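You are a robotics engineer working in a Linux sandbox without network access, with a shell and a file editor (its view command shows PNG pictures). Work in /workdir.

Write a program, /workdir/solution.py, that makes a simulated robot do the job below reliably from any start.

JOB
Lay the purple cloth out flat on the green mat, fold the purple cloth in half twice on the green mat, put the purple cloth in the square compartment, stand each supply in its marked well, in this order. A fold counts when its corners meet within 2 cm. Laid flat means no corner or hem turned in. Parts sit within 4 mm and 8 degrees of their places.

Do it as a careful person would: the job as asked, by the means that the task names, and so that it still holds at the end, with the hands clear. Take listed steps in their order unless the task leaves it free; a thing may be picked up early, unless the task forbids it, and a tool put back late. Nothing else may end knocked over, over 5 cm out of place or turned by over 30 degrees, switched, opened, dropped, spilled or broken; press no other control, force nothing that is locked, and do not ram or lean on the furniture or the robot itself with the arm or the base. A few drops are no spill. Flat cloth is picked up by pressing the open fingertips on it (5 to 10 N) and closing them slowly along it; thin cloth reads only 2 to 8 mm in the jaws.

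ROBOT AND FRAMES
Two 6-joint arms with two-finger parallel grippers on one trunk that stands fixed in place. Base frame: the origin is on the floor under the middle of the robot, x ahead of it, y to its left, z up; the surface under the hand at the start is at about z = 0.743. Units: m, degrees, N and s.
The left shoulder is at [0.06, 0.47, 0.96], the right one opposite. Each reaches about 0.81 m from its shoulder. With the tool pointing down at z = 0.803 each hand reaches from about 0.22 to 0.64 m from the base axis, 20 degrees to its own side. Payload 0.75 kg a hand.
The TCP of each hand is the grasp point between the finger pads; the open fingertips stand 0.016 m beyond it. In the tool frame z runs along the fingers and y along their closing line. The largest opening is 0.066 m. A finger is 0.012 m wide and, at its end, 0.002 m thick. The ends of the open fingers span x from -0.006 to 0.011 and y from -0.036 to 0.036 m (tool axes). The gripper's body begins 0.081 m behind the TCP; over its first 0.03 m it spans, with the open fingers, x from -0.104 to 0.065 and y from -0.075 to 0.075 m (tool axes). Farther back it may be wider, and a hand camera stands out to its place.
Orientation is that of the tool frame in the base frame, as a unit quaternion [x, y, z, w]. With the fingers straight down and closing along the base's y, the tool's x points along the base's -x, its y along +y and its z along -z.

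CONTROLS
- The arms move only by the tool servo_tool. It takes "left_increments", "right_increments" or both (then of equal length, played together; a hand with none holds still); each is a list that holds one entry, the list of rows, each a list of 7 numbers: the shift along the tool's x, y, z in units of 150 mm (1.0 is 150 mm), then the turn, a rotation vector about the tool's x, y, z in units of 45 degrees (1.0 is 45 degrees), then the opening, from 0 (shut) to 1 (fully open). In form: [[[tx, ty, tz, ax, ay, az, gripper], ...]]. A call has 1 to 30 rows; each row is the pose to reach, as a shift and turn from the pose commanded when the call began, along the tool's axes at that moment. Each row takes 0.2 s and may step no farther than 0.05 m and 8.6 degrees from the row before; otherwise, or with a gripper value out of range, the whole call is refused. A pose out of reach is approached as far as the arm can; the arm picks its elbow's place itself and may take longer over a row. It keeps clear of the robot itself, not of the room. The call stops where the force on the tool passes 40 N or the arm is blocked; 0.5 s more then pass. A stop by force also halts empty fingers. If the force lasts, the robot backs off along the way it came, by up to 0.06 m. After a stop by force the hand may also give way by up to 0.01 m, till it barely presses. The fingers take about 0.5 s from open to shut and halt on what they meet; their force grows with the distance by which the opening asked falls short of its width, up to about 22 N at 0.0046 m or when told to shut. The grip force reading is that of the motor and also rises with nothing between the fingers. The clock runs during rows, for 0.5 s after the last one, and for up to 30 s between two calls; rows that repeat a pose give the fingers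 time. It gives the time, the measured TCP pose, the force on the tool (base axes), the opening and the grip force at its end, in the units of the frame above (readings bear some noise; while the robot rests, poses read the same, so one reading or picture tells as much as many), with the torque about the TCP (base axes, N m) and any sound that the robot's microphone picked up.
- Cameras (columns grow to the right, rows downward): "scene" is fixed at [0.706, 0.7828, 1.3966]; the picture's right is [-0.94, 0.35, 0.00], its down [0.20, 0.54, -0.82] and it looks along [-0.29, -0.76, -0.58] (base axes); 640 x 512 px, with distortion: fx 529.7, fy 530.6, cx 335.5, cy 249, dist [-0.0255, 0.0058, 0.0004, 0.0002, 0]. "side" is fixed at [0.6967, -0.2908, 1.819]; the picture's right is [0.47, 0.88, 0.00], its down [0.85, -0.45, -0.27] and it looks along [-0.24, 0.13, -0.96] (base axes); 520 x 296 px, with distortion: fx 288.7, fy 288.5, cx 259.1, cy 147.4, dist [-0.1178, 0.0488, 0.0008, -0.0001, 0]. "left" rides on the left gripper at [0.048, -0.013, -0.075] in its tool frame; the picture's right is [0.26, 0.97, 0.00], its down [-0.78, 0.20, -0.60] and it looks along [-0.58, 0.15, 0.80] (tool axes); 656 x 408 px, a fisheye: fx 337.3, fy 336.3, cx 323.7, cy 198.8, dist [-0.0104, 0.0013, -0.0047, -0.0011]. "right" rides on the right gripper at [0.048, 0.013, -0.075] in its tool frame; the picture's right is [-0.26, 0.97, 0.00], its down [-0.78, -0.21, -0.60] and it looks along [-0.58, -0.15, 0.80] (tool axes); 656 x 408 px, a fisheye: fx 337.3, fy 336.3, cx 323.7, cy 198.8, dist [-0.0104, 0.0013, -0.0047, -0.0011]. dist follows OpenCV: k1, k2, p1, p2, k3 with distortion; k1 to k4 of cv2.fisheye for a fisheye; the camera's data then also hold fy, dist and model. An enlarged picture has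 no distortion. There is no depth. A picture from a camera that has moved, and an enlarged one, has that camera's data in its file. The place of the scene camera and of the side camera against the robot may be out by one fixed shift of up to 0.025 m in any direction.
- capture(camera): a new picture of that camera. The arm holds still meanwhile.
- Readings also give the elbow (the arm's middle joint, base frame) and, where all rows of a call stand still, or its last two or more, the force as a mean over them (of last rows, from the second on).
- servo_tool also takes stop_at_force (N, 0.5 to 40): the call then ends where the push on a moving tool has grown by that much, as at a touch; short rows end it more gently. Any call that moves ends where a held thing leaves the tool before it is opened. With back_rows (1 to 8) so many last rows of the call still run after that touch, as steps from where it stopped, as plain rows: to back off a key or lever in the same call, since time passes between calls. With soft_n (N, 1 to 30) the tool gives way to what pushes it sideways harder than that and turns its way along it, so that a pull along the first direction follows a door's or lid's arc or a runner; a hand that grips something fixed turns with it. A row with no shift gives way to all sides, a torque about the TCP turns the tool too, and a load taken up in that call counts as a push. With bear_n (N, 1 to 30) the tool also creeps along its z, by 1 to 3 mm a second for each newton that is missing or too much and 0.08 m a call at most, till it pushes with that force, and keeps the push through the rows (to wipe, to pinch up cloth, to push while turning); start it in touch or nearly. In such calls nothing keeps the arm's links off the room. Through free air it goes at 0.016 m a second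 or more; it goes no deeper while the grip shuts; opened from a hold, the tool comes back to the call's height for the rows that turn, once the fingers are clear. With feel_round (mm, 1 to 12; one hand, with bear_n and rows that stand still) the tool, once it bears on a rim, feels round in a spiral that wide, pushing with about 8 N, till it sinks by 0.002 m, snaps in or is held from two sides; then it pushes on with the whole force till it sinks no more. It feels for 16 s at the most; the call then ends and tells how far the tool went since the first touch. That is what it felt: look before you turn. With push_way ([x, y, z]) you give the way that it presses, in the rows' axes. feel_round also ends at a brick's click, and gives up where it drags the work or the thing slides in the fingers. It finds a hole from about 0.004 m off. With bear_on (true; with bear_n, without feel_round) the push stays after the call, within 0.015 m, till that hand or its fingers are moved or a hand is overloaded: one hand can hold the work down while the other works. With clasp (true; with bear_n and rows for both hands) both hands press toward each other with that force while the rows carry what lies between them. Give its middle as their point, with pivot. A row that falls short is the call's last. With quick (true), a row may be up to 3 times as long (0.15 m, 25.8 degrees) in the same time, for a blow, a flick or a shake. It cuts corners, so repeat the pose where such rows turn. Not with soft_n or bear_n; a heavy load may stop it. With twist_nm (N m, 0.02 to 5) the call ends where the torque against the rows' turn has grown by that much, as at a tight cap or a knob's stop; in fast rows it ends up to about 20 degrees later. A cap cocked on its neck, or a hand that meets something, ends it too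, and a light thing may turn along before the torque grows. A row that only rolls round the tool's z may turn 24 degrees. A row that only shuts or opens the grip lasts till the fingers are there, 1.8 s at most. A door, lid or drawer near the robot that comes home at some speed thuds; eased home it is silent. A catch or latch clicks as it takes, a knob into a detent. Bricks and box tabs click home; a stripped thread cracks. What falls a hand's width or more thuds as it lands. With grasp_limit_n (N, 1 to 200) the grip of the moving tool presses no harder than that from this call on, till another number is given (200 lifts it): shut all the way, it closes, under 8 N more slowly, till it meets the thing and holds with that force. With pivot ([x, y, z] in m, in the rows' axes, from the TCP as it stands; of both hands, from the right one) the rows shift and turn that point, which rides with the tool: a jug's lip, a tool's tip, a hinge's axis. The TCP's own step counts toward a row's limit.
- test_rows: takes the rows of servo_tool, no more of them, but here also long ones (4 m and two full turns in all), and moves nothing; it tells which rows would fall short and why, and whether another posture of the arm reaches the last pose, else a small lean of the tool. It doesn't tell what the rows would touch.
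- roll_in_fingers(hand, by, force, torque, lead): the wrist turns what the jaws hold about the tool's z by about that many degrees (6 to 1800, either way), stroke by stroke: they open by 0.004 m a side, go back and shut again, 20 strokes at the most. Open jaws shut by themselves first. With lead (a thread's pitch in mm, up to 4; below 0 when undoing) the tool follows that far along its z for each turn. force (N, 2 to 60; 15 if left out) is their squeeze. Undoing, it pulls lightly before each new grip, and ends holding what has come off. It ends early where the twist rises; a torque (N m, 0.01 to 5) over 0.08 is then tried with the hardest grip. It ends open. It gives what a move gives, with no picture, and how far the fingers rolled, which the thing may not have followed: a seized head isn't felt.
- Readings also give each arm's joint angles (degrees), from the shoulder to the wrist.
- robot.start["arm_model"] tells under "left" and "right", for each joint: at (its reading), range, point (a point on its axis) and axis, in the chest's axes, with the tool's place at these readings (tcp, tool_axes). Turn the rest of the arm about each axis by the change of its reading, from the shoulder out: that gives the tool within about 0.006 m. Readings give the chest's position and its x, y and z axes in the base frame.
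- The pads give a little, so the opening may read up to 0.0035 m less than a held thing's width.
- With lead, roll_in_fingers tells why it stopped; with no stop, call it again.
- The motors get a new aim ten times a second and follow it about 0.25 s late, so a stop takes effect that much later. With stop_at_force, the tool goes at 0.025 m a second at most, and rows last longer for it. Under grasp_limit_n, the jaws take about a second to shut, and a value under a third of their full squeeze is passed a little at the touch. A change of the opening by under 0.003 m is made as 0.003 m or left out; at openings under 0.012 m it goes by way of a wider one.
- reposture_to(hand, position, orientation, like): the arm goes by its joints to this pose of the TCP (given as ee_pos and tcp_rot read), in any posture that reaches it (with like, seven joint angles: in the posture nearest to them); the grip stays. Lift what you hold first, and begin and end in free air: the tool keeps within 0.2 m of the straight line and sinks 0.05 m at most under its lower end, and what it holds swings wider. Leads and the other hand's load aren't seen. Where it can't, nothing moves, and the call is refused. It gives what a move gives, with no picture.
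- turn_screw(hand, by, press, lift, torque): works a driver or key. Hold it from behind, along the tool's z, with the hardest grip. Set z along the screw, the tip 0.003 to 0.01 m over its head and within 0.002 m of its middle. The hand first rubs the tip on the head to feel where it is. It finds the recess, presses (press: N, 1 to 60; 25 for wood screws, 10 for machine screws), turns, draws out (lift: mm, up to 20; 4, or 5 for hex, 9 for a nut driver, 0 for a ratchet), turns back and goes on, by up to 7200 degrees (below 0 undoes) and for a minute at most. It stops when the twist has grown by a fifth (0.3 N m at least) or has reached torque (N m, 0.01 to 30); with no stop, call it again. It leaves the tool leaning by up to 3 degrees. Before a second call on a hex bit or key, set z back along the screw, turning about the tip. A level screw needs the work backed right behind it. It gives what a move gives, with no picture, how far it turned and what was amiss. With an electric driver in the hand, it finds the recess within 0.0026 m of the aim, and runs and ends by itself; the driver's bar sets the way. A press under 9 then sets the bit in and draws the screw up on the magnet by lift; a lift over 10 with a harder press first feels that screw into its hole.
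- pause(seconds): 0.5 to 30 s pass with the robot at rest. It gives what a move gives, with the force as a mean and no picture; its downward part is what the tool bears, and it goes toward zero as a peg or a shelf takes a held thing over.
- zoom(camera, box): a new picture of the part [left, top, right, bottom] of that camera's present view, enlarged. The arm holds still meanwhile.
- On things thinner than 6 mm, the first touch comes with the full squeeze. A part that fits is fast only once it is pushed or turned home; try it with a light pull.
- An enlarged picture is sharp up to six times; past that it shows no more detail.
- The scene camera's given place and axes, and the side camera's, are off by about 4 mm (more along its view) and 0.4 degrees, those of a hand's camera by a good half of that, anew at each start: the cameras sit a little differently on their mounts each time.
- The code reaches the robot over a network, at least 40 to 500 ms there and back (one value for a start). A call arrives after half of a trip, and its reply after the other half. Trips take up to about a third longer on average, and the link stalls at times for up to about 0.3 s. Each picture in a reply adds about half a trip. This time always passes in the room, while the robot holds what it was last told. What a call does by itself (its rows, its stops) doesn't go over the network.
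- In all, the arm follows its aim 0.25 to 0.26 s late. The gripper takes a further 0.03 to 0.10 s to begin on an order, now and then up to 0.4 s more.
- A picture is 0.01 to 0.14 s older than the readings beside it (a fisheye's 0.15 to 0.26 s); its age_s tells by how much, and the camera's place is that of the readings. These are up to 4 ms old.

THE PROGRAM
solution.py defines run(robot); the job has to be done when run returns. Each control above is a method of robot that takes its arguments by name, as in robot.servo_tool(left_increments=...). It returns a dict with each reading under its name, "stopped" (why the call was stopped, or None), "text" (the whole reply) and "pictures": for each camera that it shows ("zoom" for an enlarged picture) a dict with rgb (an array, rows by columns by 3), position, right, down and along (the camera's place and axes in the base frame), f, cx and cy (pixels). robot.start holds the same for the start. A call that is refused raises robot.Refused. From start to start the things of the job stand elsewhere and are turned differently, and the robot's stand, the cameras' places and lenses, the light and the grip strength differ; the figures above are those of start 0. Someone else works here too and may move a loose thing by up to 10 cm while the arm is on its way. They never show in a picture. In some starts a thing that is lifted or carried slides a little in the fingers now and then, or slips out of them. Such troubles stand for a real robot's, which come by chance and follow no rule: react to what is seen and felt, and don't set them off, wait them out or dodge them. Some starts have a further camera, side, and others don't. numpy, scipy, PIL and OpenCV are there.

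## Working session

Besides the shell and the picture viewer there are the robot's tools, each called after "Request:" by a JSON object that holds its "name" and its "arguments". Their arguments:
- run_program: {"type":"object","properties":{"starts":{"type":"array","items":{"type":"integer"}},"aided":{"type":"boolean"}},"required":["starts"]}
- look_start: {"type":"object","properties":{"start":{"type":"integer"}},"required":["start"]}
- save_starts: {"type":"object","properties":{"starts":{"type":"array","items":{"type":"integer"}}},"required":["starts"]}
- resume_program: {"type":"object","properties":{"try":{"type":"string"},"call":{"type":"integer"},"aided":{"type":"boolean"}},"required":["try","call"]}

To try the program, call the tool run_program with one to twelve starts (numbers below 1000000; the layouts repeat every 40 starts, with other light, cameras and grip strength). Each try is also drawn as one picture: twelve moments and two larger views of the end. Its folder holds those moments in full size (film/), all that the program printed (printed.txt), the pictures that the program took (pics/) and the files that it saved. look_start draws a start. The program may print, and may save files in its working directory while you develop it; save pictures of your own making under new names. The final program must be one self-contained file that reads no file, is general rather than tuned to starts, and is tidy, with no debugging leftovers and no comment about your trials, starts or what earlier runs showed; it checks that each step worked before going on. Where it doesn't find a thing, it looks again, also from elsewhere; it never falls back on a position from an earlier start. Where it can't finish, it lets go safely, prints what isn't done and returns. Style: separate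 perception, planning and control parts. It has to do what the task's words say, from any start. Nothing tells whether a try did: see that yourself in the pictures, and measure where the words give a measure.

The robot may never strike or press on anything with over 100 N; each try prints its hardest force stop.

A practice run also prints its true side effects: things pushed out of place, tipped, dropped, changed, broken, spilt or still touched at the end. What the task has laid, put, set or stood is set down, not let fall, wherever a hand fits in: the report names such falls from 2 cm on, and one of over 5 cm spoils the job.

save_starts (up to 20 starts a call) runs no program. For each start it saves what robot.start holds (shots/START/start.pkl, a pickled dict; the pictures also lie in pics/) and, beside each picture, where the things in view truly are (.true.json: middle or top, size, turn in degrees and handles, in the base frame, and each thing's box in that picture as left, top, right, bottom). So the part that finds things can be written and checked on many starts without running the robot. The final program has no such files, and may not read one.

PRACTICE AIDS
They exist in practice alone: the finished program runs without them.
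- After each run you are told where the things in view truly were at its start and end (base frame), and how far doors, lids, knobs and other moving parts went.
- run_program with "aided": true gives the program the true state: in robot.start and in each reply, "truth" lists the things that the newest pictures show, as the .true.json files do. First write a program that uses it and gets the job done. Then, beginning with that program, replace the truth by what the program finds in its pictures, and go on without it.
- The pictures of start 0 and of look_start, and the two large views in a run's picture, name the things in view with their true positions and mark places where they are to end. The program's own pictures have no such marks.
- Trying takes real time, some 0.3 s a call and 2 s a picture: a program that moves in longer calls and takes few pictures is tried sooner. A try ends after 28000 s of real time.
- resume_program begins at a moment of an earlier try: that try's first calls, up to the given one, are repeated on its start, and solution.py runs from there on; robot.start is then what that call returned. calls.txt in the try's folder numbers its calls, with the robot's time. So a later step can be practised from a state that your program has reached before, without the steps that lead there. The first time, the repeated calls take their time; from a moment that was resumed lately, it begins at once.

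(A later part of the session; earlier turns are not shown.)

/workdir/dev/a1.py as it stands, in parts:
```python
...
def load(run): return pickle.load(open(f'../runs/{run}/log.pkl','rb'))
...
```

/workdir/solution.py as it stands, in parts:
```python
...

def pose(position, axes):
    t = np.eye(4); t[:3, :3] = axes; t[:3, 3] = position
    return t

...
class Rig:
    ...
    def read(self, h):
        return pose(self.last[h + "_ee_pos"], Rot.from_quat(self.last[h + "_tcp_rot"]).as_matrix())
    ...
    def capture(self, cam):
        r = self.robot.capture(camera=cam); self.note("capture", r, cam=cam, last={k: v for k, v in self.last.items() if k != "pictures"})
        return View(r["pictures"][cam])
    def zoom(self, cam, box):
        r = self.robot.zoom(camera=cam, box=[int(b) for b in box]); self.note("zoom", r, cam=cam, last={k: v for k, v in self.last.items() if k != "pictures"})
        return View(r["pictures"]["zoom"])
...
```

```bash
cd /workdir/dev; mkdir -p src; cat > src/10_geometry.py <<'E'
import itertools
import math

import cv2
import numpy as np
from scipy import ndimage
from scipy.spatial.transform import Rotation

# ======================================================================================
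# Geometry
# ======================================================================================

HANDS = ("left", "right")
SIDE = {"left": 1.0, "right": -1.0}
UP = np.array([0.0, 0.0, 1.0])

MAT_Z = 0.743
TABLE_Z = MAT_Z - 0.003
MAT_HALF = np.array([0.20, 0.22])
MAT_CELL = 0.02


class Setback(Exception):
    """A step cannot be completed."""


def unit(v):
    v = np.asarray(v, float)
    return v / (np.linalg.norm(v, axis=-1, keepdims=True) + 1e-12)


def length(v):
    return np.linalg.norm(v, axis=-1)


def at_height(xy, z):
    xy = np.asarray(xy, float)[..., :2]
    return np.concatenate([xy, np.full(xy.shape[:-1] + (1,), z)], -1)


def heading(degrees):
    a = np.radians(degrees)
    return np.stack([np.cos(a), np.sin(a), np.zeros_like(a)], -1)


def bearing(v):
    return math.degrees(math.atan2(v[1], v[0]))


def wrap(degrees, period=360.0):
    return (degrees + period / 2) % period - period / 2


def across(v):
    """Plane vectors turned a quarter turn anticlockwise."""
    return np.stack([-v[..., 1], v[..., 0]], -1)


def turn(vector):
    return Rotation.from_rotvec(vector).as_matrix()


def turn_vector(matrix):
    return Rotation.from_matrix(matrix).as_rotvec()


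def pose(position, axes=None):
    t = np.eye(4)
    t[:3, 3] = position
    if axes is not None:
        t[:3, :3] = axes
    return t


def carry(t, points):
    return np.asarray(points) @ t[:3, :3].T + t[:3, 3]


def shifted(t, shift):
    return pose(t[:3, 3] + shift, t[:3, :3])


def nudge(twist, pivot):
    """The motion that turns by twist[3:] about the pivot and shifts by twist[:3]."""
    r = turn(twist[3:])
    return pose(pivot + twist[:3] - r @ pivot, r)


def twist_between(start, end):
    return np.concatenate([end[:3, 3] - start[:3, 3], turn_vector(end[:3, :3] @ start[:3, :3].T)])


def tool_axes(yaw=0.0, tilt=0.0, toward=None):
    """Fingers down, the camera facing `yaw`, the tips then swung by `tilt` toward a bearing."""
    down = turn(UP * math.radians(yaw)) @ np.diag([-1.0, 1.0, -1.0])
    way = heading(yaw if toward is None else toward)
    return turn(np.cross(way, UP) * math.radians(tilt)) @ down


def yaw_and_lean(axes):
    """Inverse of tool_axes: the yaw, and the tilt as a level vector in degrees."""
    fingers = axes[:, 2]
    tilt = math.atan2(length(fingers[:2]), -fingers[2])
    way = unit(at_height(fingers, 0.0))
    down = turn(-np.cross(way, UP) * tilt) @ axes
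    return bearing(-down[:, 0]), way * math.degrees(tilt)


def box_corners(centre, half):
    return np.asarray(centre)[:2] + np.array([[-1, -1], [1, -1], [1, 1], [-1, 1]]) * half


def robust_fit(residuals, prior, scales, start=None):
    """Gauss-Newton with Cauchy weights and a zero-mean prior (an information matrix).

    Returns the estimate, the information that the data gave, and the residuals.
    """
    x = np.zeros(len(prior)) if start is None else np.array(start, float)
    information = np.zeros_like(prior)
    for scale in scales:
        r = residuals(x)
        slope = np.stack([(residuals(x + e * 1e-6) - r) / 1e-6 for e in np.eye(len(x))], 1)
        step = np.zeros_like(x)
        for _ in range(6):
            weighted = slope.T / (1 + ((r + slope @ step) / scale) ** 2)
            information = weighted @ slope
            step = -np.linalg.solve(information + prior, weighted @ r + prior @ x)
        x = x + step
    return x, information, residuals(x)


def twist_prior(shift, degrees):
    return np.diag(np.repeat([shift, math.radians(degrees)], 3) ** -2.0)
E
cat > src/20_view.py <<'E'
# ======================================================================================
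# Perception: pictures
# ======================================================================================

MAT_COLOUR = np.array([69.0, 110.0, 88.0])


def blur(image, sigma):
    return cv2.GaussianBlur(np.asarray(image, np.float32), (0, 0), sigma)


def disc(radius):
    size = 2 * max(int(round(radius)), 1) + 1
    return cv2.getStructuringElement(cv2.MORPH_ELLIPSE, (size, size))


def morph(mask, operation, radius):
    return cv2.morphologyEx(mask.astype(np.uint8), operation, disc(radius)) > 0


def outlines(mask):
    found = cv2.findContours(mask.astype(np.uint8), cv2.RETR_EXTERNAL, cv2.CHAIN_APPROX_NONE)[0]
    return [c[:, 0].astype(float) for c in sorted(found, key=cv2.contourArea, reverse=True)]


def sample(image, pixels, outside=None):
    """Bilinear values of a one-channel image; beyond its border `outside`, or the nearest value."""
    return ndimage.map_coordinates(np.asarray(image, np.float32), [pixels[..., 1], pixels[..., 0]], order=1,
                                   mode="nearest" if outside is None else "constant", cval=outside or 0.0)


def snap(image, pixels, normals, reach):
    """Slide pixels along their normals to where the image rises most; also gives that rise per pixel."""
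    steps = np.arange(-reach - 1, reach + 1.01, 0.25)
    profile = sample(image, pixels[:, None] + steps[None, :, None] * normals[:, None])
    rise = 4 * ndimage.gaussian_filter1d(profile, 3, axis=1, order=1, mode="nearest")
    best = rise[:, 4:-4].argmax(1) + 4
    before, peak, after = (rise[np.arange(len(best)), best + k] for k in (-1, 0, 1))
    fine = np.clip((after - before) / np.maximum(4 * peak - 2 * before - 2 * after, 1e-9), -1, 1)
    return pixels + normals * (steps[best] + 0.25 * fine)[:, None], peak


class View:
    """A picture with its lens and the camera's pose in the table frame."""

    def __init__(self, picture):
        self.rgb = np.asarray(picture["rgb"], np.float32)
        self.size = np.array(self.rgb.shape[1::-1])
        u, _, vt = np.linalg.svd(np.column_stack([picture["right"], picture["down"], picture["along"]]))
        self.pose = pose(picture["position"], u @ vt)
        self.focal = np.array([picture["f"], picture.get("fy", picture["f"])], float)
        self.centre = np.array([picture["cx"], picture["cy"]], float)
        self.fisheye = picture.get("model") == "fisheye"
        self.dist = np.asarray(picture.get("dist", np.zeros(5)), float)

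    @property
    def eye(self):
        return self.pose[:3, 3]

    def project(self, points):
        c = (np.asarray(points, float) - self.eye) @ self.pose[:3, :3]
        if self.fisheye:
            r = length(c[..., :2]) + 1e-12
            angle = np.arctan2(r, c[..., 2])
            bend = np.polyval([*self.dist[::-1], 1.0], np.minimum(angle, 1.35) ** 2)
            xy = c[..., :2] * (angle * bend / r)[..., None]
        else:
            x, y = (c[..., k] / np.maximum(c[..., 2], 1e-3) for k in (0, 1))
            k1, k2, p1, p2, k3 = self.dist
            s = np.minimum(x * x + y * y, 2.0)
            bend = np.polyval([k3, k2, k1, 1.0], s)
            xy = np.stack([x * bend + 2 * p1 * x * y + p2 * (s + 2 * x * x),
                           y * bend + 2 * p2 * x * y + p1 * (s + 2 * y * y)], -1)
        return xy * self.focal + self.centre

    def rays(self, pixels):
        pixels = np.asarray(pixels, float)
        if pixels.size == 0:
            return np.zeros((0, 3))
        lens = np.diag([*self.focal, 1.0])
        lens[:2, 2] = self.centre
        straighten = cv2.fisheye.undistortPoints if self.fisheye else cv2.undistortPoints
        xy = straighten(pixels.reshape(-1, 1, 2).copy(), lens, self.dist).reshape(pixels.shape)
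        return unit(at_height(xy, 1.0)) @ self.pose[:3, :3].T

    def on_plane(self, pixels, z):
        return meet_plane(self.eye, self.rays(pixels), z)

    def shows(self, pixels, margin=2):
        return np.all((pixels >= margin) & (pixels <= self.size - 1 - margin), -1)

    def pixel_size(self, point):
        return length(np.asarray(point) - self.eye) / self.focal[0]

    def from_above(self, image, points, outside=0):
        """The image's values at a grid of points in the room."""
        pixels = self.project(points).astype(np.float32)
        return cv2.remap(np.asarray(image, np.float32), pixels[..., 0], pixels[..., 1], cv2.INTER_LINEAR,
                         borderValue=outside)

    def tints(self, sigma=0.8):
        """Log ratios of red and of blue to green, and the brightest channel."""
        smooth = blur(self.rgb, sigma) + 3
        return np.log(smooth[..., 0] / smooth[..., 1]), np.log(smooth[..., 2] / smooth[..., 1]), smooth.max(-1)


def meet_plane(eye, rays, z):
    return eye + rays * ((z - eye[2]) / np.minimum(rays[..., 2], -0.02))[..., None]


class Grid:
    """A level raster over the table; its columns run along x and its rows along y."""

    def __init__(self, centre, half, step):
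        self.low = np.asarray(centre, float)[:2] - half
        self.step = step
        count = np.broadcast_to(np.round(2 * np.asarray(half) / step).astype(int) + 1, 2)
        self.xy = self.place(np.stack(np.meshgrid(np.arange(count[0]), np.arange(count[1])), -1))

    def place(self, cells):
        return self.low + np.asarray(cells) * self.step

    def cell(self, xy):
        return (np.asarray(xy)[..., :2] - self.low) / self.step


# ======================================================================================
# Perception: the mat and the fingers as calibration targets
# ======================================================================================

# The fingertips' middle in the tool frame, and the edges of a finger that its camera sees in outline.
TIP = np.array([0.0033, 0.0, 0.017])
FINGER_EDGES = np.array([[[0.0110, 0.0098, 0.0017], [0.0087, 0.0034, 0.0143]],
                         [[0.0068, 0.0000, 0.0170], [-0.0002, 0.0000, 0.0170]],
                         [[-0.0024, 0.0002, 0.0148], [-0.0060, 0.0012, 0.0043]]])


def mat_mask(view):
    red, blue, bright = view.tints()
    green = (red < -0.2) & (blue < -0.08) & (blue > red - 0.12)
    if green.any():
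        green &= bright > 0.4 * np.percentile(bright[green], 70)
    return morph(morph(green, cv2.MORPH_OPEN, 1), cv2.MORPH_CLOSE, 2)


def colour_gain(view):
    """Channel gains that give the mat its usual colour, or None without enough mat in view."""
    inner = morph(mat_mask(view), cv2.MORPH_ERODE, 3)
    return (MAT_COLOUR / np.median(view.rgb[inner], 0)).astype(np.float32) if inner.sum() > 1000 else None


def find_mat(view):
    """The mat's middle and yaw as this camera has them, or None."""
    grid = Grid([0.5, 0.0], np.array([0.45, 0.6]), 0.002)
    seen = view.from_above(mat_mask(view), at_height(grid.xy, MAT_Z)) > 0.5
    for outline in outlines(morph(seen, cv2.MORPH_OPEN, 3))[:1]:
        centre, size, yaw = cv2.minAreaRect(outline.astype(np.float32))
        if np.abs(np.sort(size) * grid.step - 2 * MAT_HALF).max() < 0.04:
            return at_height(grid.place(centre), MAT_Z), wrap(yaw, 90.0)
    return None


def mat_border(view, mask):
    """Pixels where the mat ends and the table begins."""
    pixels = np.vstack([np.zeros((0, 2))] + [c[::2] for c in outlines(mask) if len(c) > 40])
    down, right = np.gradient(blur(mask, 2))
    out = -unit(np.stack([sample(right, pixels), sample(down, pixels)], -1))
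    red, blue, _ = view.tints()
    level = blur(view.rgb[..., 0], 0.6)
    beyond = pixels + 5 * out
    wood = ((sample(level, beyond) > 1.4 * sample(level, pixels - 4 * out))
            & (sample(red, beyond) > 0.03) & (sample(blue, beyond) < -0.18))
    return snap(level, pixels[wood], out[wood], 3)[0]


def mat_lines(view, mask):
    """Pixels on the crests of the mat's grid lines."""
    level = np.log(view.rgb.sum(-1) + 10)
    dx, dy, xx, yy, xy = (ndimage.gaussian_filter(level, 1.2, order=o, truncate=6)
                          for o in ((0, 1), (1, 0), (0, 2), (2, 0), (1, 1)))
    bend = (xx + yy) / 2 - np.hypot((xx - yy) / 2, xy)
    angle = 0.5 * np.arctan2(-2 * xy, yy - xx)
    normal = np.stack([np.cos(angle), np.sin(angle)], -1)
    offset = -(dx * normal[..., 0] + dy * normal[..., 1]) / np.minimum(bend, -1e-9)
    crest = morph(mask, cv2.MORPH_ERODE, 6) & (np.abs(offset) < 0.55)
    if crest.any():
        crest &= bend < min(-0.008, 0.5 * np.percentile(bend[crest], 5))
    pixels = np.argwhere(crest)[:, ::-1] + normal[crest] * offset[crest][:, None]
    return pixels[::len(pixels) // 1000 + 1]


def sight_on_mat(view, mat, pivot, prior):
    """The twist about `pivot` that makes the camera agree with the mat, and its information; or None."""
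    mask = mat_mask(view)

    def hits(rays, twist):
        move = nudge(twist, pivot)
        return (meet_plane(carry(move, view.eye), rays @ move[:3, :3].T, MAT_Z) - mat)[:, :2]

    def usable(pixels, coarsest):
        rays = view.rays(pixels)
        grain = (view.eye[2] - MAT_Z) / np.minimum(rays[:, 2], -0.02) ** 2 / view.focal[0]
        return rays[grain < coarsest], grain[grain < coarsest]

    border, border_grain = usable(mat_border(view, mask), 0.005)
    lines, line_grain = usable(mat_lines(view, mask), 0.0016)
    if len(border) < 40:
        return None

    def off_border(twist):
        return (np.abs(hits(border, twist)) - MAT_HALF).max(1) / border_grain

    def off_lines(twist):
        d = wrap(hits(lines, twist), MAT_CELL)
        return np.where(np.abs(d[:, 0]) < np.abs(d[:, 1]), d[:, 0], d[:, 1]) / line_grain

    def off_both(twist):
        return np.concatenate([0.5 * off_border(twist), off_lines(twist)])

    twist, information, _ = robust_fit(lambda t: 0.3 * off_border(t), prior, (12, 6, 3, 1, 0.5, 0.3))
    if len(lines) > 150:
        fine, fine_information, _ = robust_fit(off_both, prior, (4, 2, 1, 0.7, 0.7), twist)
        if np.median(np.abs(off_lines(fine))) < 0.7 and np.median(np.abs(off_border(fine))) < 1.5:
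            return fine, fine_information
    return (twist, information * 0.1) if np.median(np.abs(off_border(twist))) < 1.0 else None


def camera_seat(shots):
    """How far a hand's camera sits off its nominal place, from (view, tool pose, opening) shots."""
    along = np.linspace(0, 1, 8)[:, None]
    points = np.vstack([a + (b - a) * along for a, b in FINGER_EDGES])
    ways = np.repeat(unit(FINGER_EDGES[:, 1] - FINGER_EDGES[:, 0]), len(along), 0)
    seat = np.zeros(3)
    for reach in (20, 10, 5, 3):
        marks = []
        for (view, tool, opening), side in itertools.product(shots, (-1, 1)):
            mirror = np.array([1, side, 1])
            edge = (points + [0, opening / 2, 0]) * mirror
            pixels = view.project(carry(tool, edge - seat))
            normals = side * across(unit(view.project(carry(tool, edge - seat + 0.001 * ways * mirror)) - pixels))
            found, rise = snap(np.minimum(view.rgb[..., 1], 130), pixels, normals, reach)
            good = rise > 6
            marks.append((view, tool, edge[good], found[good], normals[good]))

        def misfit(shift):
            return np.concatenate([((v.project(carry(t, e - shift)) - q) * n).sum(1) for v, t, e, q, n in marks])

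        seat = robust_fit(misfit, np.eye(3) / 0.003 ** 2, (reach / 3, reach / 6), seat)[0]
    return seat
E
cat > src/40_arm.py <<'E'
# ======================================================================================
# Planning: the arms' kinematics and reach
# ======================================================================================

FULL_OPENING = 0.066


class Arm:
    """One arm's geometry, and a learnt model of how its true pose differs from its readings."""

    def __init__(self, model, chest):
        points = carry(chest, np.array(model["point"]))
        self.shoulder = points[1]
        self.upper = length(points[3] - points[1])
        self.fore = length(points[5] - points[3])
        self.hand = length(carry(chest, np.array(model["tcp"])) - points[5])
        self.reach = self.upper + self.fore - 0.018
        self.tip = pose(TIP)
        self.information = np.eye(18)
        self.error = np.zeros(18)

    def jacobian(self, tool):
        """The tool's twist per radian of each joint, in the elbow-up posture."""
        wrist = tool[:3, 3] - self.hand * tool[:3, 2]
        out = wrist - self.shoulder
        span = min(length(out), self.upper + self.fore - 0.004)
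        hinge = unit(np.cross(UP, out))
        rise = math.acos((span ** 2 + self.upper ** 2 - self.fore ** 2) / (2 * span * self.upper))
        elbow = self.shoulder + turn(-hinge * rise) @ unit(out) * self.upper
        forearm = unit(wrist - elbow)
        axes = np.array([UP, hinge, hinge, forearm, unit(np.cross(forearm, tool[:3, 2])), tool[:3, 2]])
        pivots = np.array([self.shoulder, self.shoulder, elbow, wrist, wrist, wrist])
        return np.vstack([np.cross(axes, tool[:3, 3] - pivots).T, axes.T])

    def error_basis(self, tool):
        """Twists from one standard deviation of each joint offset, tool offset and base offset."""
        zero, one, axes = np.zeros((3, 3)), np.eye(3), tool[:3, :3]
        lever = np.cross(one, tool[:3, 3] - self.shoulder).T
        return np.hstack([self.jacobian(tool) * [0.01, 0.01, 0.015, 0.04, 0.03, 0.04],
                          np.vstack([axes, zero]) * 0.005, np.vstack([zero, axes]) * 0.01,
                          np.vstack([one, zero]) * 0.02, np.vstack([lever, one]) * 0.015])

    def correction(self, reading):
        return nudge(self.error_basis(reading) @ self.error, reading[:3, 3])

    def certainty(self, reading):
        basis = self.error_basis(reading)
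        spread = basis @ np.linalg.solve(self.information, basis.T)
        return np.linalg.inv(spread + np.linalg.inv(twist_prior(0.001, 0.2)))

    def learn(self, reading, twist, information):
        """Take in a sighting that found the corrected pose still off by `twist`."""
        basis = self.error_basis(reading)
        total = twist_between(reading, nudge(twist, reading[:3, 3]) @ self.correction(reading) @ reading)
        noise = np.linalg.inv(information + twist_prior(0.1, 20)) + np.linalg.inv(twist_prior(0.00025, 0.06))
        weighted = basis.T @ np.linalg.inv(noise)
        self.information += weighted @ basis
        self.error += np.linalg.solve(self.information, weighted @ (total - basis @ self.error))

    def tips_at(self, reading):
        return self.correction(reading) @ reading @ self.tip

    def reading_for(self, tips):
        tool = tips @ np.linalg.inv(self.tip)
        reading = tool
        for _ in range(3):
            reading = np.linalg.inv(self.correction(reading)) @ tool
        return reading

    def azimuth(self, point):
        return bearing(np.asarray(point)[:2] - self.shoulder[:2])

    def slack(self, tips):
        """How much farther the wrist could be from the shoulder at this fingertip pose."""
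        return self.reach - length(tips[:3, 3] - (self.hand + TIP[2]) * tips[:3, 2] - self.shoulder)

    def reaching(self, point, yaw=None, least_tilt=0.0, level_jaws=False):
        """A fingertip pose at the point, tilted outward no more than the reach demands."""
        outward = self.azimuth(point)
        yaw = outward if yaw is None else yaw
        toward = outward + wrap(yaw - outward, 180.0) if level_jaws else outward
        tilts = np.radians(np.arange(least_tilt, 66.0, 0.5))[:, None]
        wrists = point - (self.hand + TIP[2]) * (np.sin(tilts) * heading(toward) - np.cos(tilts) * UP)
        excess = np.maximum(length(wrists - self.shoulder) - self.reach, 0.0)
        return pose(point, tool_axes(yaw, math.degrees(tilts[excess.argmin(), 0]), toward))

    def sweep(self, start, end, count):
        """Poses on the straight way between two, the wrist rolling within its range."""
        ends = []
        for t in (start, end):
            yaw, lean = yaw_and_lean(t[:3, :3])
            outward = self.azimuth(t[:3, 3])
            ends.append(np.array([*t[:3, 3], outward + wrap(yaw - outward), *lean[:2]]))
        return [pose(v[:3], tool_axes(v[3], length(v[4:]), bearing(v[4:])))
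                for v in np.linspace(*ends, count + 1)[1:]]
E
cat > src/60_rig.py <<'E'
# ======================================================================================
# Control: motion and cameras
# ======================================================================================

ROW_SHIFT = 0.049
ROW_TURN = math.radians(8.4)
JOINT_FRICTION = np.radians([0.15, 0.9, 0.5, 0.25, 0.3, 0.3])


class Rig:
    """Moves the fingertips to true poses in the table frame and takes corrected pictures.

    The table frame is the base frame, turned about the mat's middle to lie square with the mat.
    """

    def __init__(self, robot):
        self.robot = robot
        self.state = robot.start
        self.fixed = [c for c in ("scene", "side") if c in robot.start["pictures"]]
        self.gain = {}
        self.camera_fix = {c: np.eye(4) for c in self.fixed}
        self.opening = {h: float(np.clip(self.state[h + "_opening"], 0, FULL_OPENING)) for h in HANDS}
        self.droop = {h: np.zeros(6) for h in HANDS}
        self.set_frame(np.eye(4))
        self.command = {h: self.base_reading(h) for h in HANDS}

    def set_frame(self, frame):
        self.frame = frame
        start = self.robot.start
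        chest = frame @ pose(start["chest position"], np.array(start["chest axes"]).T)
        self.arms = {h: Arm(start["arm_model"][h], chest) for h in HANDS}

    # ---- readings

    def base_reading(self, hand):
        return pose(self.state[hand + "_ee_pos"], Rotation.from_quat(self.state[hand + "_tcp_rot"]).as_matrix())

    def reading(self, hand):
        return self.frame @ self.base_reading(hand)

    def tips(self, hand):
        return self.arms[hand].tips_at(self.reading(hand))

    def place(self, hand):
        return self.tips(hand)[:3, 3]

    def gap(self, hand):
        return self.state[hand + "_opening"]

    def support(self, hand):
        """The upward force on the tool."""
        return self.state.get(hand + "_mean force", self.state[hand + "_force"])[2]

    # ---- motion

    def pause(self, seconds=0.5):
        self.state = self.robot.pause(seconds=seconds)

    def commands_for(self, hand, path, rest):
        """Base-frame commands that lead the joints by their friction and droop along a fingertip path."""
        arm, before, commands = self.arms[hand], self.reading(hand), []
        for tips in path:
            aim = arm.reading_for(tips)
            jacobian = arm.jacobian(aim)
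            travel = np.linalg.lstsq(jacobian, twist_between(before, aim), rcond=0.01)[0]
            lead = JOINT_FRICTION * np.tanh(travel / JOINT_FRICTION * 2)
            commands.append(nudge(jacobian @ (lead + self.droop[hand]), aim[:3, 3]) @ aim)
            before = aim
        if rest:
            commands += [commands[-1], nudge(arm.jacobian(before) @ self.droop[hand], before[:3, 3]) @ before]
        return [np.linalg.inv(self.frame) @ c for c in commands]

    def send(self, commands, openings, **options):
        """Play base-frame commands, split so that every row and call is within the limits."""
        hands = list(commands)
        stretch = 3 if options.get("quick") else 1
        rows, before = [], self.command
        for k in range(len(commands[hands[0]])):
            moves = {h: twist_between(before[h], commands[h][k]) for h in hands}
            parts = int(max(max(length(m[:3]) / ROW_SHIFT, length(m[3:]) / ROW_TURN)
                            for m in moves.values()) / stretch) + 1
            rows += [{h: (nudge(moves[h] * part / parts, before[h][:3, 3]) @ before[h],
                          openings[h][min(k, len(openings[h]) - 1)]) for h in hands}
                     for part in range(1, parts + 1)]
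            before = {h: commands[h][k] for h in hands}
        for first in range(0, len(rows), 30):
            increments = {}
            for h in hands:
                origin, listed = np.linalg.inv(self.command[h]), []
                for row in rows[first:first + 30]:
                    self.command[h], self.opening[h] = row[h]
                    step = origin @ self.command[h]
                    listed.append([*(step[:3, 3] / 0.15), *(np.degrees(turn_vector(step[:3, :3])) / 45),
                                   np.clip(self.opening[h] / FULL_OPENING, 0, 1)])
                increments[h + "_increments"] = [np.array(listed).tolist()]
            self.state = self.robot.servo_tool(**increments, **options)
            if self.state["stopped"]:
                self.command.update({h: self.base_reading(h) for h in hands})
                return False
        return True

    def follow(self, paths, opening=None, rest=False, **options):
        """Play fingertip paths of equal length, one pose a row; False if the robot stopped short.

        `opening` is a width, or one width a row. With `rest` the arms end without drift.
        """
        commands = {h: self.commands_for(h, path, rest) for h, path in paths.items()}
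        openings = {h: np.atleast_1d(self.opening[h] if opening is None else opening) for h in paths}
        return self.send(commands, openings, **options)

    def route(self, stops, pace=0.045):
        """Paths through each hand's list of poses, the hands passing their n-th poses together."""
        paths = {h: [self.tips(h)] for h in stops}
        for leg in zip(*stops.values()):
            moves = [twist_between(paths[h][-1], t) for h, t in zip(stops, leg)]
            count = int(max(max(length(m[:3]) / pace, length(m[3:]) / (0.92 * ROW_TURN)) for m in moves)) + 1
            for h, t in zip(stops, leg):
                paths[h] += self.arms[h].sweep(paths[h][-1], t, count)
        return {h: path[1:] for h, path in paths.items()}

    def go(self, stops, opening=None, pace=0.045, rest=False, **options):
        """Move through free air; coming to rest also teaches how far the joints droop."""
        done = self.follow(self.route(stops, pace), opening, rest, **options)
        if done and rest:
            for h, poses in stops.items():
                self.droop[h] += 0.7 * np.clip(self.joint_error(h, poses[-1]), -0.04, 0.04)
        return done

    def joint_error(self, hand, tips):
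        aim = self.arms[hand].reading_for(tips)
        return np.linalg.lstsq(self.arms[hand].jacobian(aim), twist_between(self.reading(hand), aim), rcond=0.01)[0]

    def settle(self, goals, tolerance, tries=3):
        """Correct the hands' poses until their fingertips are within the tolerance."""
        for _ in range(tries):
            if all(length(self.place(h) - t[:3, 3]) < tolerance for h, t in goals.items()):
                break
            self.go({h: [t] for h, t in goals.items()}, rest=True)

    def push(self, shifts, opening=None, rows=1, **options):
        """Shift the present commands, as for pressing or gripping where the arms stand."""
        commands = {h: [shifted(self.command[h], self.frame[:3, :3].T @ s)] * rows for h, s in shifts.items()}
        openings = {h: np.atleast_1d(self.opening[h] if opening is None else opening) for h in shifts}
        return self.send(commands, openings, **options)

    def grip(self, hands, opening, **options):
        return self.push({h: np.zeros(3) for h in hands}, opening, np.size(opening), **options)

    # ---- pictures

    def develop(self, camera, picture):
        view = View(picture)
        fix = self.camera_fix[camera] if camera in self.fixed else self.arms[camera].correction(self.reading(camera))
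        view.pose = fix @ self.frame @ view.pose
        if self.gain.get(camera) is None:
            self.gain[camera] = colour_gain(view)
        if self.gain[camera] is not None:
            view.rgb = view.rgb * self.gain[camera]
        return view

    def first_view(self, camera):
        return self.develop(camera, self.robot.start["pictures"][camera])

    def look(self, camera):
        return self.develop(camera, self.robot.capture(camera=camera)["pictures"][camera])

    def look_at(self, camera, points):
        """A fixed camera's picture, enlarged to the part that holds the points."""
        whole = self.first_view(camera)
        pixels = whole.project(points)
        low = np.clip(pixels.min(0), 0, whole.size - 40)
        high = np.clip(pixels.max(0), low + 40, whole.size)
        box = [int(v) for v in (*low, *high)]
        return self.develop(camera, self.robot.zoom(camera=camera, box=box)["pictures"]["zoom"])
E
cat > src/70_calibrate.py <<'E'
# ======================================================================================
# Control: calibration on the mat
# ======================================================================================

# Fingertip poses for sighting the mat: ahead of its middle, outward, up, yaw toward the inside, tilt.
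SIGHTING_POSES = ((-0.10, 0.17, 0.20, 25, 0), (-0.10, 0.15, 0.09, 10, 0), (0.06, 0.17, 0.09, 85, 0),
                  (0.02, 0.13, 0.06, 50, 30), (-0.09, 0.17, 0.07, 75, 10))


def parking_pose(rig, hand):
    arm = rig.arms[hand]
    return pose(at_height(arm.shoulder + 0.30 * heading(8 * SIDE[hand]), MAT_Z + 0.26), tool_axes())


def park(rig, hands=HANDS):
    """Raise the hands and swing them out of the fixed cameras' view of the mat."""
    stops = {}
    for h in hands:
        raised = at_height(rig.place(h), max(rig.place(h)[2], MAT_Z + 0.13))
        stops[h] = [pose(raised, rig.tips(h)[:3, :3]), parking_pose(rig, h)]
    rig.go(stops)


def locate_mat(rig):
    """Fix the table frame on the mat and correct the fixed cameras; gives the mat's middle."""
    for camera in rig.fixed * 2:
        found = find_mat(rig.look(camera))
        if found:
            break
    else:
        raise Setback("the green mat was not found")
    mat, yaw = found
    rig.set_frame(nudge(np.array([0, 0, 0, 0, 0, -math.radians(yaw)]), mat))
    for camera in rig.fixed:
        view = rig.look_at(camera, at_height(box_corners(mat, MAT_HALF + 0.03), MAT_Z))
        sighting = sight_on_mat(view, mat, view.eye, twist_prior(0.03, 1.0))
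        if sighting:
            rig.camera_fix[camera] = nudge(sighting[0], view.eye)
    return mat


def sight_hand(rig, hand, mat):
    """Take a hand's picture and let the mat in it refine that arm's model; gives the view and success."""
    view, arm, reading = rig.look(hand), rig.arms[hand], rig.reading(hand)
    sighting = sight_on_mat(view, mat, reading[:3, 3], arm.certainty(reading))
    if sighting:
        before = arm.correction(reading)
        arm.learn(reading, *sighting)
        view.pose = arm.correction(reading) @ np.linalg.inv(before) @ view.pose
    return view, bool(sighting)


def calibrate_arms(rig, mat):
    shots = {h: [] for h in HANDS}
    for count, (ahead, outward, up, yaw, tilt) in enumerate(SIGHTING_POSES * 2):
        if count >= len(SIGHTING_POSES) and min(map(len, shots.values())) >= 4:
            break
        rig.go({h: [rig.arms[h].reaching(mat + [ahead, outward * SIDE[h], up], -yaw * SIDE[h], tilt)] for h in HANDS},
               opening=(0.06, 0.04)[count % 2], rest=True)
        for h in HANDS:
            view, sighted = sight_hand(rig, h, mat)
            if sighted:
                shots[h].append((view, rig.arms[h].correction(rig.reading(h)) @ rig.reading(h), rig.gap(h)))
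    for h in HANDS:
        if len(shots[h]) < 2:
            raise Setback(f"the {h} hand's camera could not make out the mat")
        rig.arms[h].tip = pose(TIP - camera_seat(shots[h]))
E
cat > harness.py <<'E'


# ---------------- development harness (not part of the final program)
import os, pickle, time, traceback
np.set_printoptions(suppress=True, precision=4, linewidth=200)
_T0 = time.time()
def say(*a):
    with open("log.txt", "a") as f: print("[#%d %.0fs r%.0f]" % (SPY.n, SPY.time, time.time() - _T0), *a, file=f)
class Spy:
    def __init__(self, robot):
        self.robot = robot; self.start = dict(robot.start); self.Refused = robot.Refused; self.n = 0; self.time = 0; self.truth = {}; self.entries = []
        self.note("start", {}, robot.start)
    def note(self, name, kw, r):
        for t in r.get("truth", []): self.truth[t["name"]] = t
        self.time = r.get("time", self.time)
        self.entries.append((self.n, name, kw, {k: v for k, v in r.items() if k != "pictures"}))
    def __getattr__(self, name):
        def call(**kw):
            r = getattr(self.robot, name)(**kw); self.n += 1; self.note(name, kw, r)
            extra = [l for l in r["text"].split("\n") if not l.startswith(("time", "left_", "right_", "chest", "stops so", "taken")) and "joints allow" not in l and " times;" not in l]
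            if extra: say("REPLY", name, extra)
            return r
        return call
_develop = Rig.develop
def _keep(self, camera, picture):
    view = _develop(self, camera, picture)
    if not any(picture is p for p in self.robot.start["pictures"].values()):
        os.makedirs("v", exist_ok=True); view.tag = "%03d_%s" % (SPY.n, camera)
        pickle.dump(dict(picture=picture, pose=view.pose, gain=self.gain[camera], truth=dict(SPY.truth), frame=self.frame, mat=getattr(SPY, "mat", None), tips={h: self.tips(h) for h in HANDS}, gap={h: self.gap(h) for h in HANDS}), open("v/%s.pkl" % view.tag, "wb"))
    return view
Rig.develop = _keep
def start_number():
    return int(os.getcwd().rsplit("start", 1)[1].split("_")[0])
def checkpoint(rig, name, **extra):
    d = {k: v for k, v in rig.__dict__.items() if k not in ("robot", "arms", "state")}
    pickle.dump(dict(rig=d, arms={h: a.__dict__ for h, a in rig.arms.items()}, state={k: v for k, v in rig.state.items() if k != "pictures"}, start=SPY.start, n=SPY.n, mat=SPY.mat, truth=SPY.truth, extra=extra), open("ck_%s.pkl" % name, "wb"))
    say("CHECKPOINT", name)
def restore(path):
    c = pickle.load(open(path, "rb")); SPY.start = c["start"]; SPY.n = c["n"]; SPY.mat = c["mat"]; SPY.truth = {**c["truth"], **SPY.truth}
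    rig = Rig(SPY); rig.__dict__.update(c["rig"]); rig.state = c["state"]
    for h in HANDS: rig.arms[h].__dict__.update(c["arms"][h])
    return rig, c["mat"], c["extra"]
def true(points):
    return np.array(points) - np.array(SPY.truth["green mat"]["top"]) + SPY.mat
def true_corners():
    return true(SPY.truth["purple cloth"]["own_corners"])
def report(tag):
    if "purple cloth" in SPY.truth: say(tag, "open", SPY.truth["purple cloth"]["lies_open"], "corners(mm, mat)", ((true_corners() - SPY.mat) * 1000).round().astype(int).tolist())
_main = globals().get("run")
def run(robot):
    global SPY
    SPY = Spy(robot)
    try: (globals().get("experiment") or _main)(SPY)
    except Exception: say(traceback.format_exc()); print(traceback.format_exc()[-400:])
    finally: say("END"); pickle.dump(SPY.entries, open("log.pkl", "wb"))
E
cat > build.sh <<'E'
#!/bin/bash
# build.sh [experiment.py] : development build with harness;  build.sh final : plain program
cd /workdir/dev
python3 - "$@" <<'P'
import sys,glob
s="\n\n\n".join(open(f).read().strip("\n") for f in sorted(glob.glob('src/*.py')))+"\n"
open('lib.py','w').write(s+"\ndef say(*a): print(*a)\ndef report(*a): pass\n")
if sys.argv[1:]==['final']:
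    s="".join(l for l in s.splitlines(True) if not l.rstrip().endswith('#D'))
else:
    s+=open('harness.py').read()+"".join(open(f).read() for f in sys.argv[1:])
compile(s,'solution.py','exec'); open('../solution.py','w').write(s)
P
E
chmod +x build.sh; ./build.sh; cat > t1.py <<'E'
from lib import *
import pickle,time
np.set_printoptions(suppress=True,linewidth=200,precision=2)
class Fake: pass
for s in (2,4,6,8):
    L=pickle.load(open(f'../runs/003_start{s}/log.pkl','rb'))
    f=Fake(); f.start=L[0]['reply']; f.capture=lambda camera:L[2]['reply']; f.zoom=lambda camera,box:L[3 if camera=='scene' else 5]['reply']
    rig=Rig(f); mat=locate_mat(rig); print(s,mat*1000,[twist_between(np.eye(4),c)[3:]*57 for c in rig.camera_fix.values()],rig.gain)
    shots={h:[] for h in HANDS}
    for l in L[:104]:
        if l['kind']=='capture' and l['cam'] in HANDS:
            h=l['cam']; rig.state=l['last']; f.capture=lambda camera:l['reply']; a=rig.tips(h); t=time.time()
            v,ok=sight_hand(rig,h,mat)
            if len(shots[h])<3 or not ok: print(h,ok,twist_between(a,rig.tips(h))*[1000,1000,1000,57,57,57],round(time.time()-t,2))
            if rig.gap(h)>0.01: shots[h].append((v,rig.arms[h].correction(rig.reading(h))@rig.reading(h),rig.gap(h)))
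    for h in HANDS: print(h,camera_seat(shots[h][:5])*1000,camera_seat(shots[h][5:10])*1000)
E
python3 t1.py
```

```text
2 [421. -51. 743.] [array([ 0.36, -0.03, -0.15]), array([-0.08, -0.39, -0.05])] {'scene': array([1.05, 1.08, 1.14], dtype=float32), 'side': array([1.03, 1.05, 1.13], dtype=float32)}
left True [  5.96 -17.64   1.46   0.5   -1.73  -5.62] 0.07
left True [-11.57   1.69  -0.27  -0.19  -0.8   -0.18] 0.06
left True [ 8.08 -5.7  -2.32  0.39  0.3   0.02] 0.06
left True [-0.07 -0.04 -0.02 -0.01  0.02  0.  ] 0.06
right True [-2.49 -9.56  1.75 -0.56  0.02 -2.84] 0.08
right True [-2.14  0.83  0.5   0.12  0.11  0.02] 0.06
right True [0.25 0.92 0.11 0.05 0.   0.02] 0.06
right True [ 0.27 -0.28 -0.26  0.01  0.12 -0.03] 0.06
left [ 2.58 -1.22 -1.87] [ 2.58 -1.31 -1.46]
right [-2.78  0.89 -0.3 ] [-2.7   0.69 -0.19]
4 [476. -34. 743.] [array([-0.15, -0.12,  0.24]), array([0.14, 0.11, 0.14])] {'scene': array([1.1 , 1.07, 1.09], dtype=float32), 'side': array([1.1 , 1.11, 1.14], dtype=float32)}
left True [-0.76  3.38  3.05 -1.69 -0.06 -1.04] 0.07
left True [ 0.07 -0.31  0.28 -0.15 -0.1   0.17] 0.06
left True [ 0.48 -0.35 -0.05  0.02  0.07  0.  ] 0.06
left True [-0.46 -0.04  0.15 -0.03  0.07 -0.04] 0.06
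right True [-0.09 10.09  2.06  2.    0.   -0.32] 0.07
right True [ 0.37  0.27  0.26 -0.01  0.09 -0.04] 0.06
right True [-1.64 -0.58  0.23  0.06  0.04  0.01] 0.06
right True [-1.17 -1.46 -0.11  0.05 -0.21  0.01] 0.06
left [-0.31 -0.14 -0.9 ] [-0.04  0.04 -0.77]
right [ 0.67  1.44 -0.27] [ 0.22  1.03 -0.06]
6 [429. -34. 743.] [array([ 0.02,  0.36, -0.24]), array([ 0.05,  0.29, -0.08])] {'scene': array([1.33, 1.28, 1.31], dtype=float32), 'side': array([1.06, 1.03, 1.06], dtype=float32)}
left True [ 2.34  4.2   1.89 -2.1   0.4   0.61] 0.08
left True [ 0.41  0.92 -1.59  0.09 -0.29  0.09] 0.06
left True [ 0.35 -0.86  0.41  0.04  0.05  0.14] 0.06
left True [ 0.95 -1.03  0.04 -0.06  0.13 -0.02] 0.06
right True [3.39 3.89 6.33 0.02 0.39 4.05] 0.08
right True [-1.31 -0.94 -0.47 -0.04  0.02  0.06] 0.06
right True [-2.67 -0.55 -0.27  0.   -0.36  0.1 ] 0.06
right True [ 0.11  0.77  0.01 -0.07 -0.   -0.  ] 0.06
left [ 0.79  0.2  -0.89] [ 0.64  0.04 -0.95]
right [ 2.71  0.77 -4.2 ] [ 2.56  0.86 -4.24]
8 [522. -56. 743.] [array([ 0.01, -0.24, -0.  ]), array([-0.32,  0.01, -0.06])] {'scene': array([0.9 , 0.97, 1.02], dtype=float32), 'side': array([1.05, 1.1 , 1.17], dtype=float32)}
left True [ -3.39 -20.51   0.8   -0.87  -0.47   1.21] 0.08
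left True [-0.01 -0.32  0.08  0.05  0.08 -0.01] 0.06
left True [ 0.14 -0.48  1.14 -0.02  0.01  0.  ] 0.06
left True [-0.5   0.95 -0.52 -0.02 -0.06 -0.11] 0.06
right True [  0.3  -22.6    1.9   -1.69   0.15  -0.25] 0.08
right True [-1.08  0.03  0.45 -0.01 -0.02  0.01] 0.06
right True [ 0.27  0.22 -0.25  0.02  0.07  0.02] 0.06
right True [ 1.37 -0.42  0.15 -0.02 -0.09 -0.01] 0.06
left [-1.73  0.24 -0.71] [-1.52 -0.   -0.08]
right [ 1.08 -2.09 -1.07] [ 0.83 -2.41 -0.95]
```

```bash
cd /workdir/dev; python3 - <<'E'
s=open('src/20_view.py').read()
s=s.replace("def sight_on_mat(view, mat, pivot, prior):","def sight_on_mat(view, mat, pivot, prior, use_grid=True):").replace("    if len(lines) > 150:","    if use_grid and len(lines) > 150:").replace("np.median(np.abs(off_border(fine))) < 1.5","np.percentile(np.abs(off_border(fine)), 85) < 2.5")
open('src/20_view.py','w').write(s)
s=open('src/70_calibrate.py').read()
s=s[:s.index("def sight_hand")]+'''def refine_arm(arm, view, reading, mat, use_grid=True):
    """Let the mat in a hand's picture refine that arm's model; False if the mat was not made out."""
    view.pose = arm.correction(reading) @ view.nominal
    sighting = sight_on_mat(view, mat, reading[:3, 3], arm.certainty(reading), use_grid)
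    if sighting:
        arm.learn(reading, *sighting)
        view.pose = arm.correction(reading) @ view.nominal
    return bool(sighting)


def calibrate_arms(rig, mat):
    """Sight the mat's border from several postures, then its grid, then the hand's own fingers."""
    shots = {h: [] for h in HANDS}
    for count, (ahead, outward, up, yaw, tilt) in enumerate(SIGHTING_POSES * 2):
        if count >= len(SIGHTING_POSES) and min(map(len, shots.values())) >= 4:
            break
        rig.go({h: [rig.arms[h].reaching(mat + [ahead, outward * SIDE[h], up], -yaw * SIDE[h], tilt)] for h in HANDS},
               opening=(0.06, 0.04)[count % 2], rest=True)
        for h in HANDS:
            view = rig.look(h)
            if refine_arm(rig.arms[h], view, rig.reading(h), mat, use_grid=False):
                shots[h].append((view, rig.reading(h), rig.gap(h)))
    for h, arm in rig.arms.items():
        if sum(refine_arm(arm, view, reading, mat) for view, reading, _ in shots[h]) < 2:
            raise Setback(f"the {h} hand's camera could not make out the mat")
        for view, reading, _ in shots[h]:  #D
            view.pose = arm.correction(reading) @ view.nominal  #D
            q = sight_on_mat(view, mat, reading[:3, 3], arm.certainty(reading))  #D
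            if q is None or length(q[0][:3]) > 0.0006: say("CAL", h, q and q[0] * [1000, 1000, 1000, 57, 57, 57])  #D
        for view, _, _ in shots[h]:
            view.pose = view.nominal
        arm.tip = pose(TIP - camera_seat(shots[h]))
        say("seat", h, (TIP - arm.tip[:3, 3]) * 1000, "droop", np.degrees(rig.droop[h]).round(2))  #D
'''
open('src/70_calibrate.py','w').write(s)
s=open('src/60_rig.py').read()
s=s.replace("        view = View(picture)\n","        view = View(picture, self.frame)\n").replace("fix @ self.frame @ view.pose","fix @ view.nominal")
open('src/60_rig.py','w').write(s)
s=open('src/20_view.py').read()
s=s.replace("def __init__(self, picture):","def __init__(self, picture, frame):").replace('''        self.pose = pose(picture["position"], u @ vt)''','''        self.nominal = frame @ pose(picture["position"], u @ vt)
        self.pose = self.nominal''').replace("the camera's pose in the table frame.","the camera's pose in the table frame, as given and as corrected.")
open('src/20_view.py','w').write(s)
E
cat > e1.py <<'E'

def err(rig, goals):
    return {h: ((rig.place(h) - t[:3, 3]) * 1000).round(1).tolist() for h, t in goals.items()}
def pinch(rig, goals, opening=0.04, force=6):
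    rig.go({h: [shifted(t, UP * 0.10), shifted(t, UP * 0.02)] for h, t in goals.items()}, opening=opening, rest=True)
    say("hover err", err(rig, {h: shifted(t, UP * 0.02) for h, t in goals.items()}), [rig.support(h) for h in goals])
    rig.follow({h: [shifted(t, UP * z) for z in (0.008, 0, -0.003)] for h, t in goals.items()})
    for k in range(3):
        say("press", err(rig, goals), [rig.support(h) for h in goals])
        need = {h: -UP * min((force + 2 - rig.support(h)) / 1800 + max(rig.place(h)[2] - t[2, 3] - 0.003, 0), 0.008) for h, t in goals.items() if rig.support(h) < force}
        if not need: break
        rig.push(need)
    rig.grip(goals, np.linspace(opening, 0, 7)[1:])
    say("pinched", err(rig, goals), [(rig.support(h), rig.gap(h)) for h in goals])
def over(rig, h, p, z, yaw=None):
    return rig.arms[h].reaching(at_height(p, MAT_Z + z), yaw)
def shots(rig, mat, top=0.05):
    for c in rig.fixed: rig.look_at(c, np.vstack([at_height(box_corners(mat, MAT_HALF + 0.03), MAT_Z), at_height(box_corners(mat, 0.12), MAT_Z + top)]))
def inward(k):
    return unit((true(SPY.truth["purple cloth"]["centre"]) - true_corners()[k]) * [1, 1, 0])
def experiment(robot):
    rig = Rig(robot); park(rig); mat = SPY.mat = locate_mat(rig); calibrate_arms(rig, mat)
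    n = start_number(); L, R = HANDS
    c = true(SPY.truth["purple cloth"]["centre"])
    rig.go({L: [over(rig, L, rig.place(L), 0.15), over(rig, L, c - [0.06, 0, 0], 0.15)], R: [over(rig, R, rig.place(R), 0.15), parking_pose(rig, R)]}, opening=0.066); rig.look(L)
    rig.go({L: [over(rig, L, c, 0.09), over(rig, L, c, 0.015)]}, opening=0.05); rig.grip([L], 0.0); say("heap", rig.gap(L))
    a, b = mat + [-0.06, -0.06, 0], mat + [0.03, 0.15, 0]
    rig.go({L: [over(rig, L, c, 0.30), over(rig, L, a, 0.28), over(rig, L, a, 0.18), over(rig, L, b, 0.03)]}); rig.grip([L], 0.05)
    park(rig, [L]); shots(rig, mat); report("fan")
    k = int(length(true_corners() - b).argmax()); p = true_corners()[k] + 0.025 * inward(k)
    arm = rig.arms[R]; yaw = bearing(inward(k)) + (90 if n % 2 else 0); yaw = arm.azimuth(p) + wrap(yaw - arm.azimuth(p), 180)
    pinch(rig, {R: arm.reaching(at_height(p, MAT_Z), yaw, level_jaws=True)}, 0.04 if n % 2 else 0.035); rig.look(R); report("pinch1")
    a, b = mat + [-0.12, 0.13, 0], mat + [0.17, -0.21, 0]
    rig.go({R: [over(rig, R, p, 0.08, yaw), over(rig, R, mat + [-0.05, 0, 0], 0.30), over(rig, R, mat + [-0.08, 0.03, 0], 0.49)]}); rig.pause(1.0); shots(rig, mat, 0.5); report("hang"); say(rig.gap(R), rig.place(R) - mat)
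    S = length(true_corners()[k] - true_corners()[(k + 2) % 4]) / 2 ** 0.5; say("S", S)
    rig.go({R: [over(rig, R, a, 0.41), over(rig, R, a + (b - a) * 0.85, 0.04), over(rig, R, b, 0.02)]}); shots(rig, mat); report("kite")
    cs = true_corners(); axis = unit(cs[k] - cs[(k + 2) % 4])[:2]
    j = max(((k + 1) % 4, (k + 3) % 4), key=lambda j: abs((cs[j] - cs[k])[:2] @ across(axis)))
    p = cs[j] + 0.02 * inward(j); arm = rig.arms[L]; yaw = bearing(inward(j)) + (90 if n % 2 else 0); yaw = arm.azimuth(p) + wrap(yaw - arm.azimuth(p), 180)
    t = arm.reaching(at_height(p, MAT_Z), yaw, level_jaws=True)
    if arm.slack(t) < -0.001: t = arm.reaching(at_height(p, MAT_Z))
    rig.go({L: [over(rig, L, p - 0.06 * heading(arm.azimuth(p)), 0.14)]}, opening=0.066); rig.look(L)
    pinch(rig, {L: t}); rig.look(L); report("pinch2")
    w = S / 2 - 0.022
    def both(x, z): return {h: over(rig, h, mat + [x, w * SIDE[h], 0], z) for h in HANDS}
    def go(*legs, **kw): rig.go({h: [l[h] for l in legs] for h in HANDS}, **kw)
    go({h: shifted(rig.tips(h), UP * 0.08) for h in HANDS}, both(0.05, S + 0.04), both(0.13, S + 0.03)); rig.pause(0.6); shots(rig, mat, 0.35); report("sheet")
    go(both(0.13, S - 0.04), both(-0.11, 0.04), both(-S / 2 + 0.02, 0.006), rest=True); say(err(rig, both(-S / 2 + 0.02, 0.006)))
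    rig.grip(HANDS, 0.04); park(rig); shots(rig, mat); report("flat")
    checkpoint(rig, "flat")
    for dx in (-0.085, 0.085):
        for dy in (-0.085, 0.085): rig.look_at("side", at_height(box_corners(mat + [dx, dy, 0], 0.095), MAT_Z))
E
./build.sh e1.py
```

```text
(no output)
```

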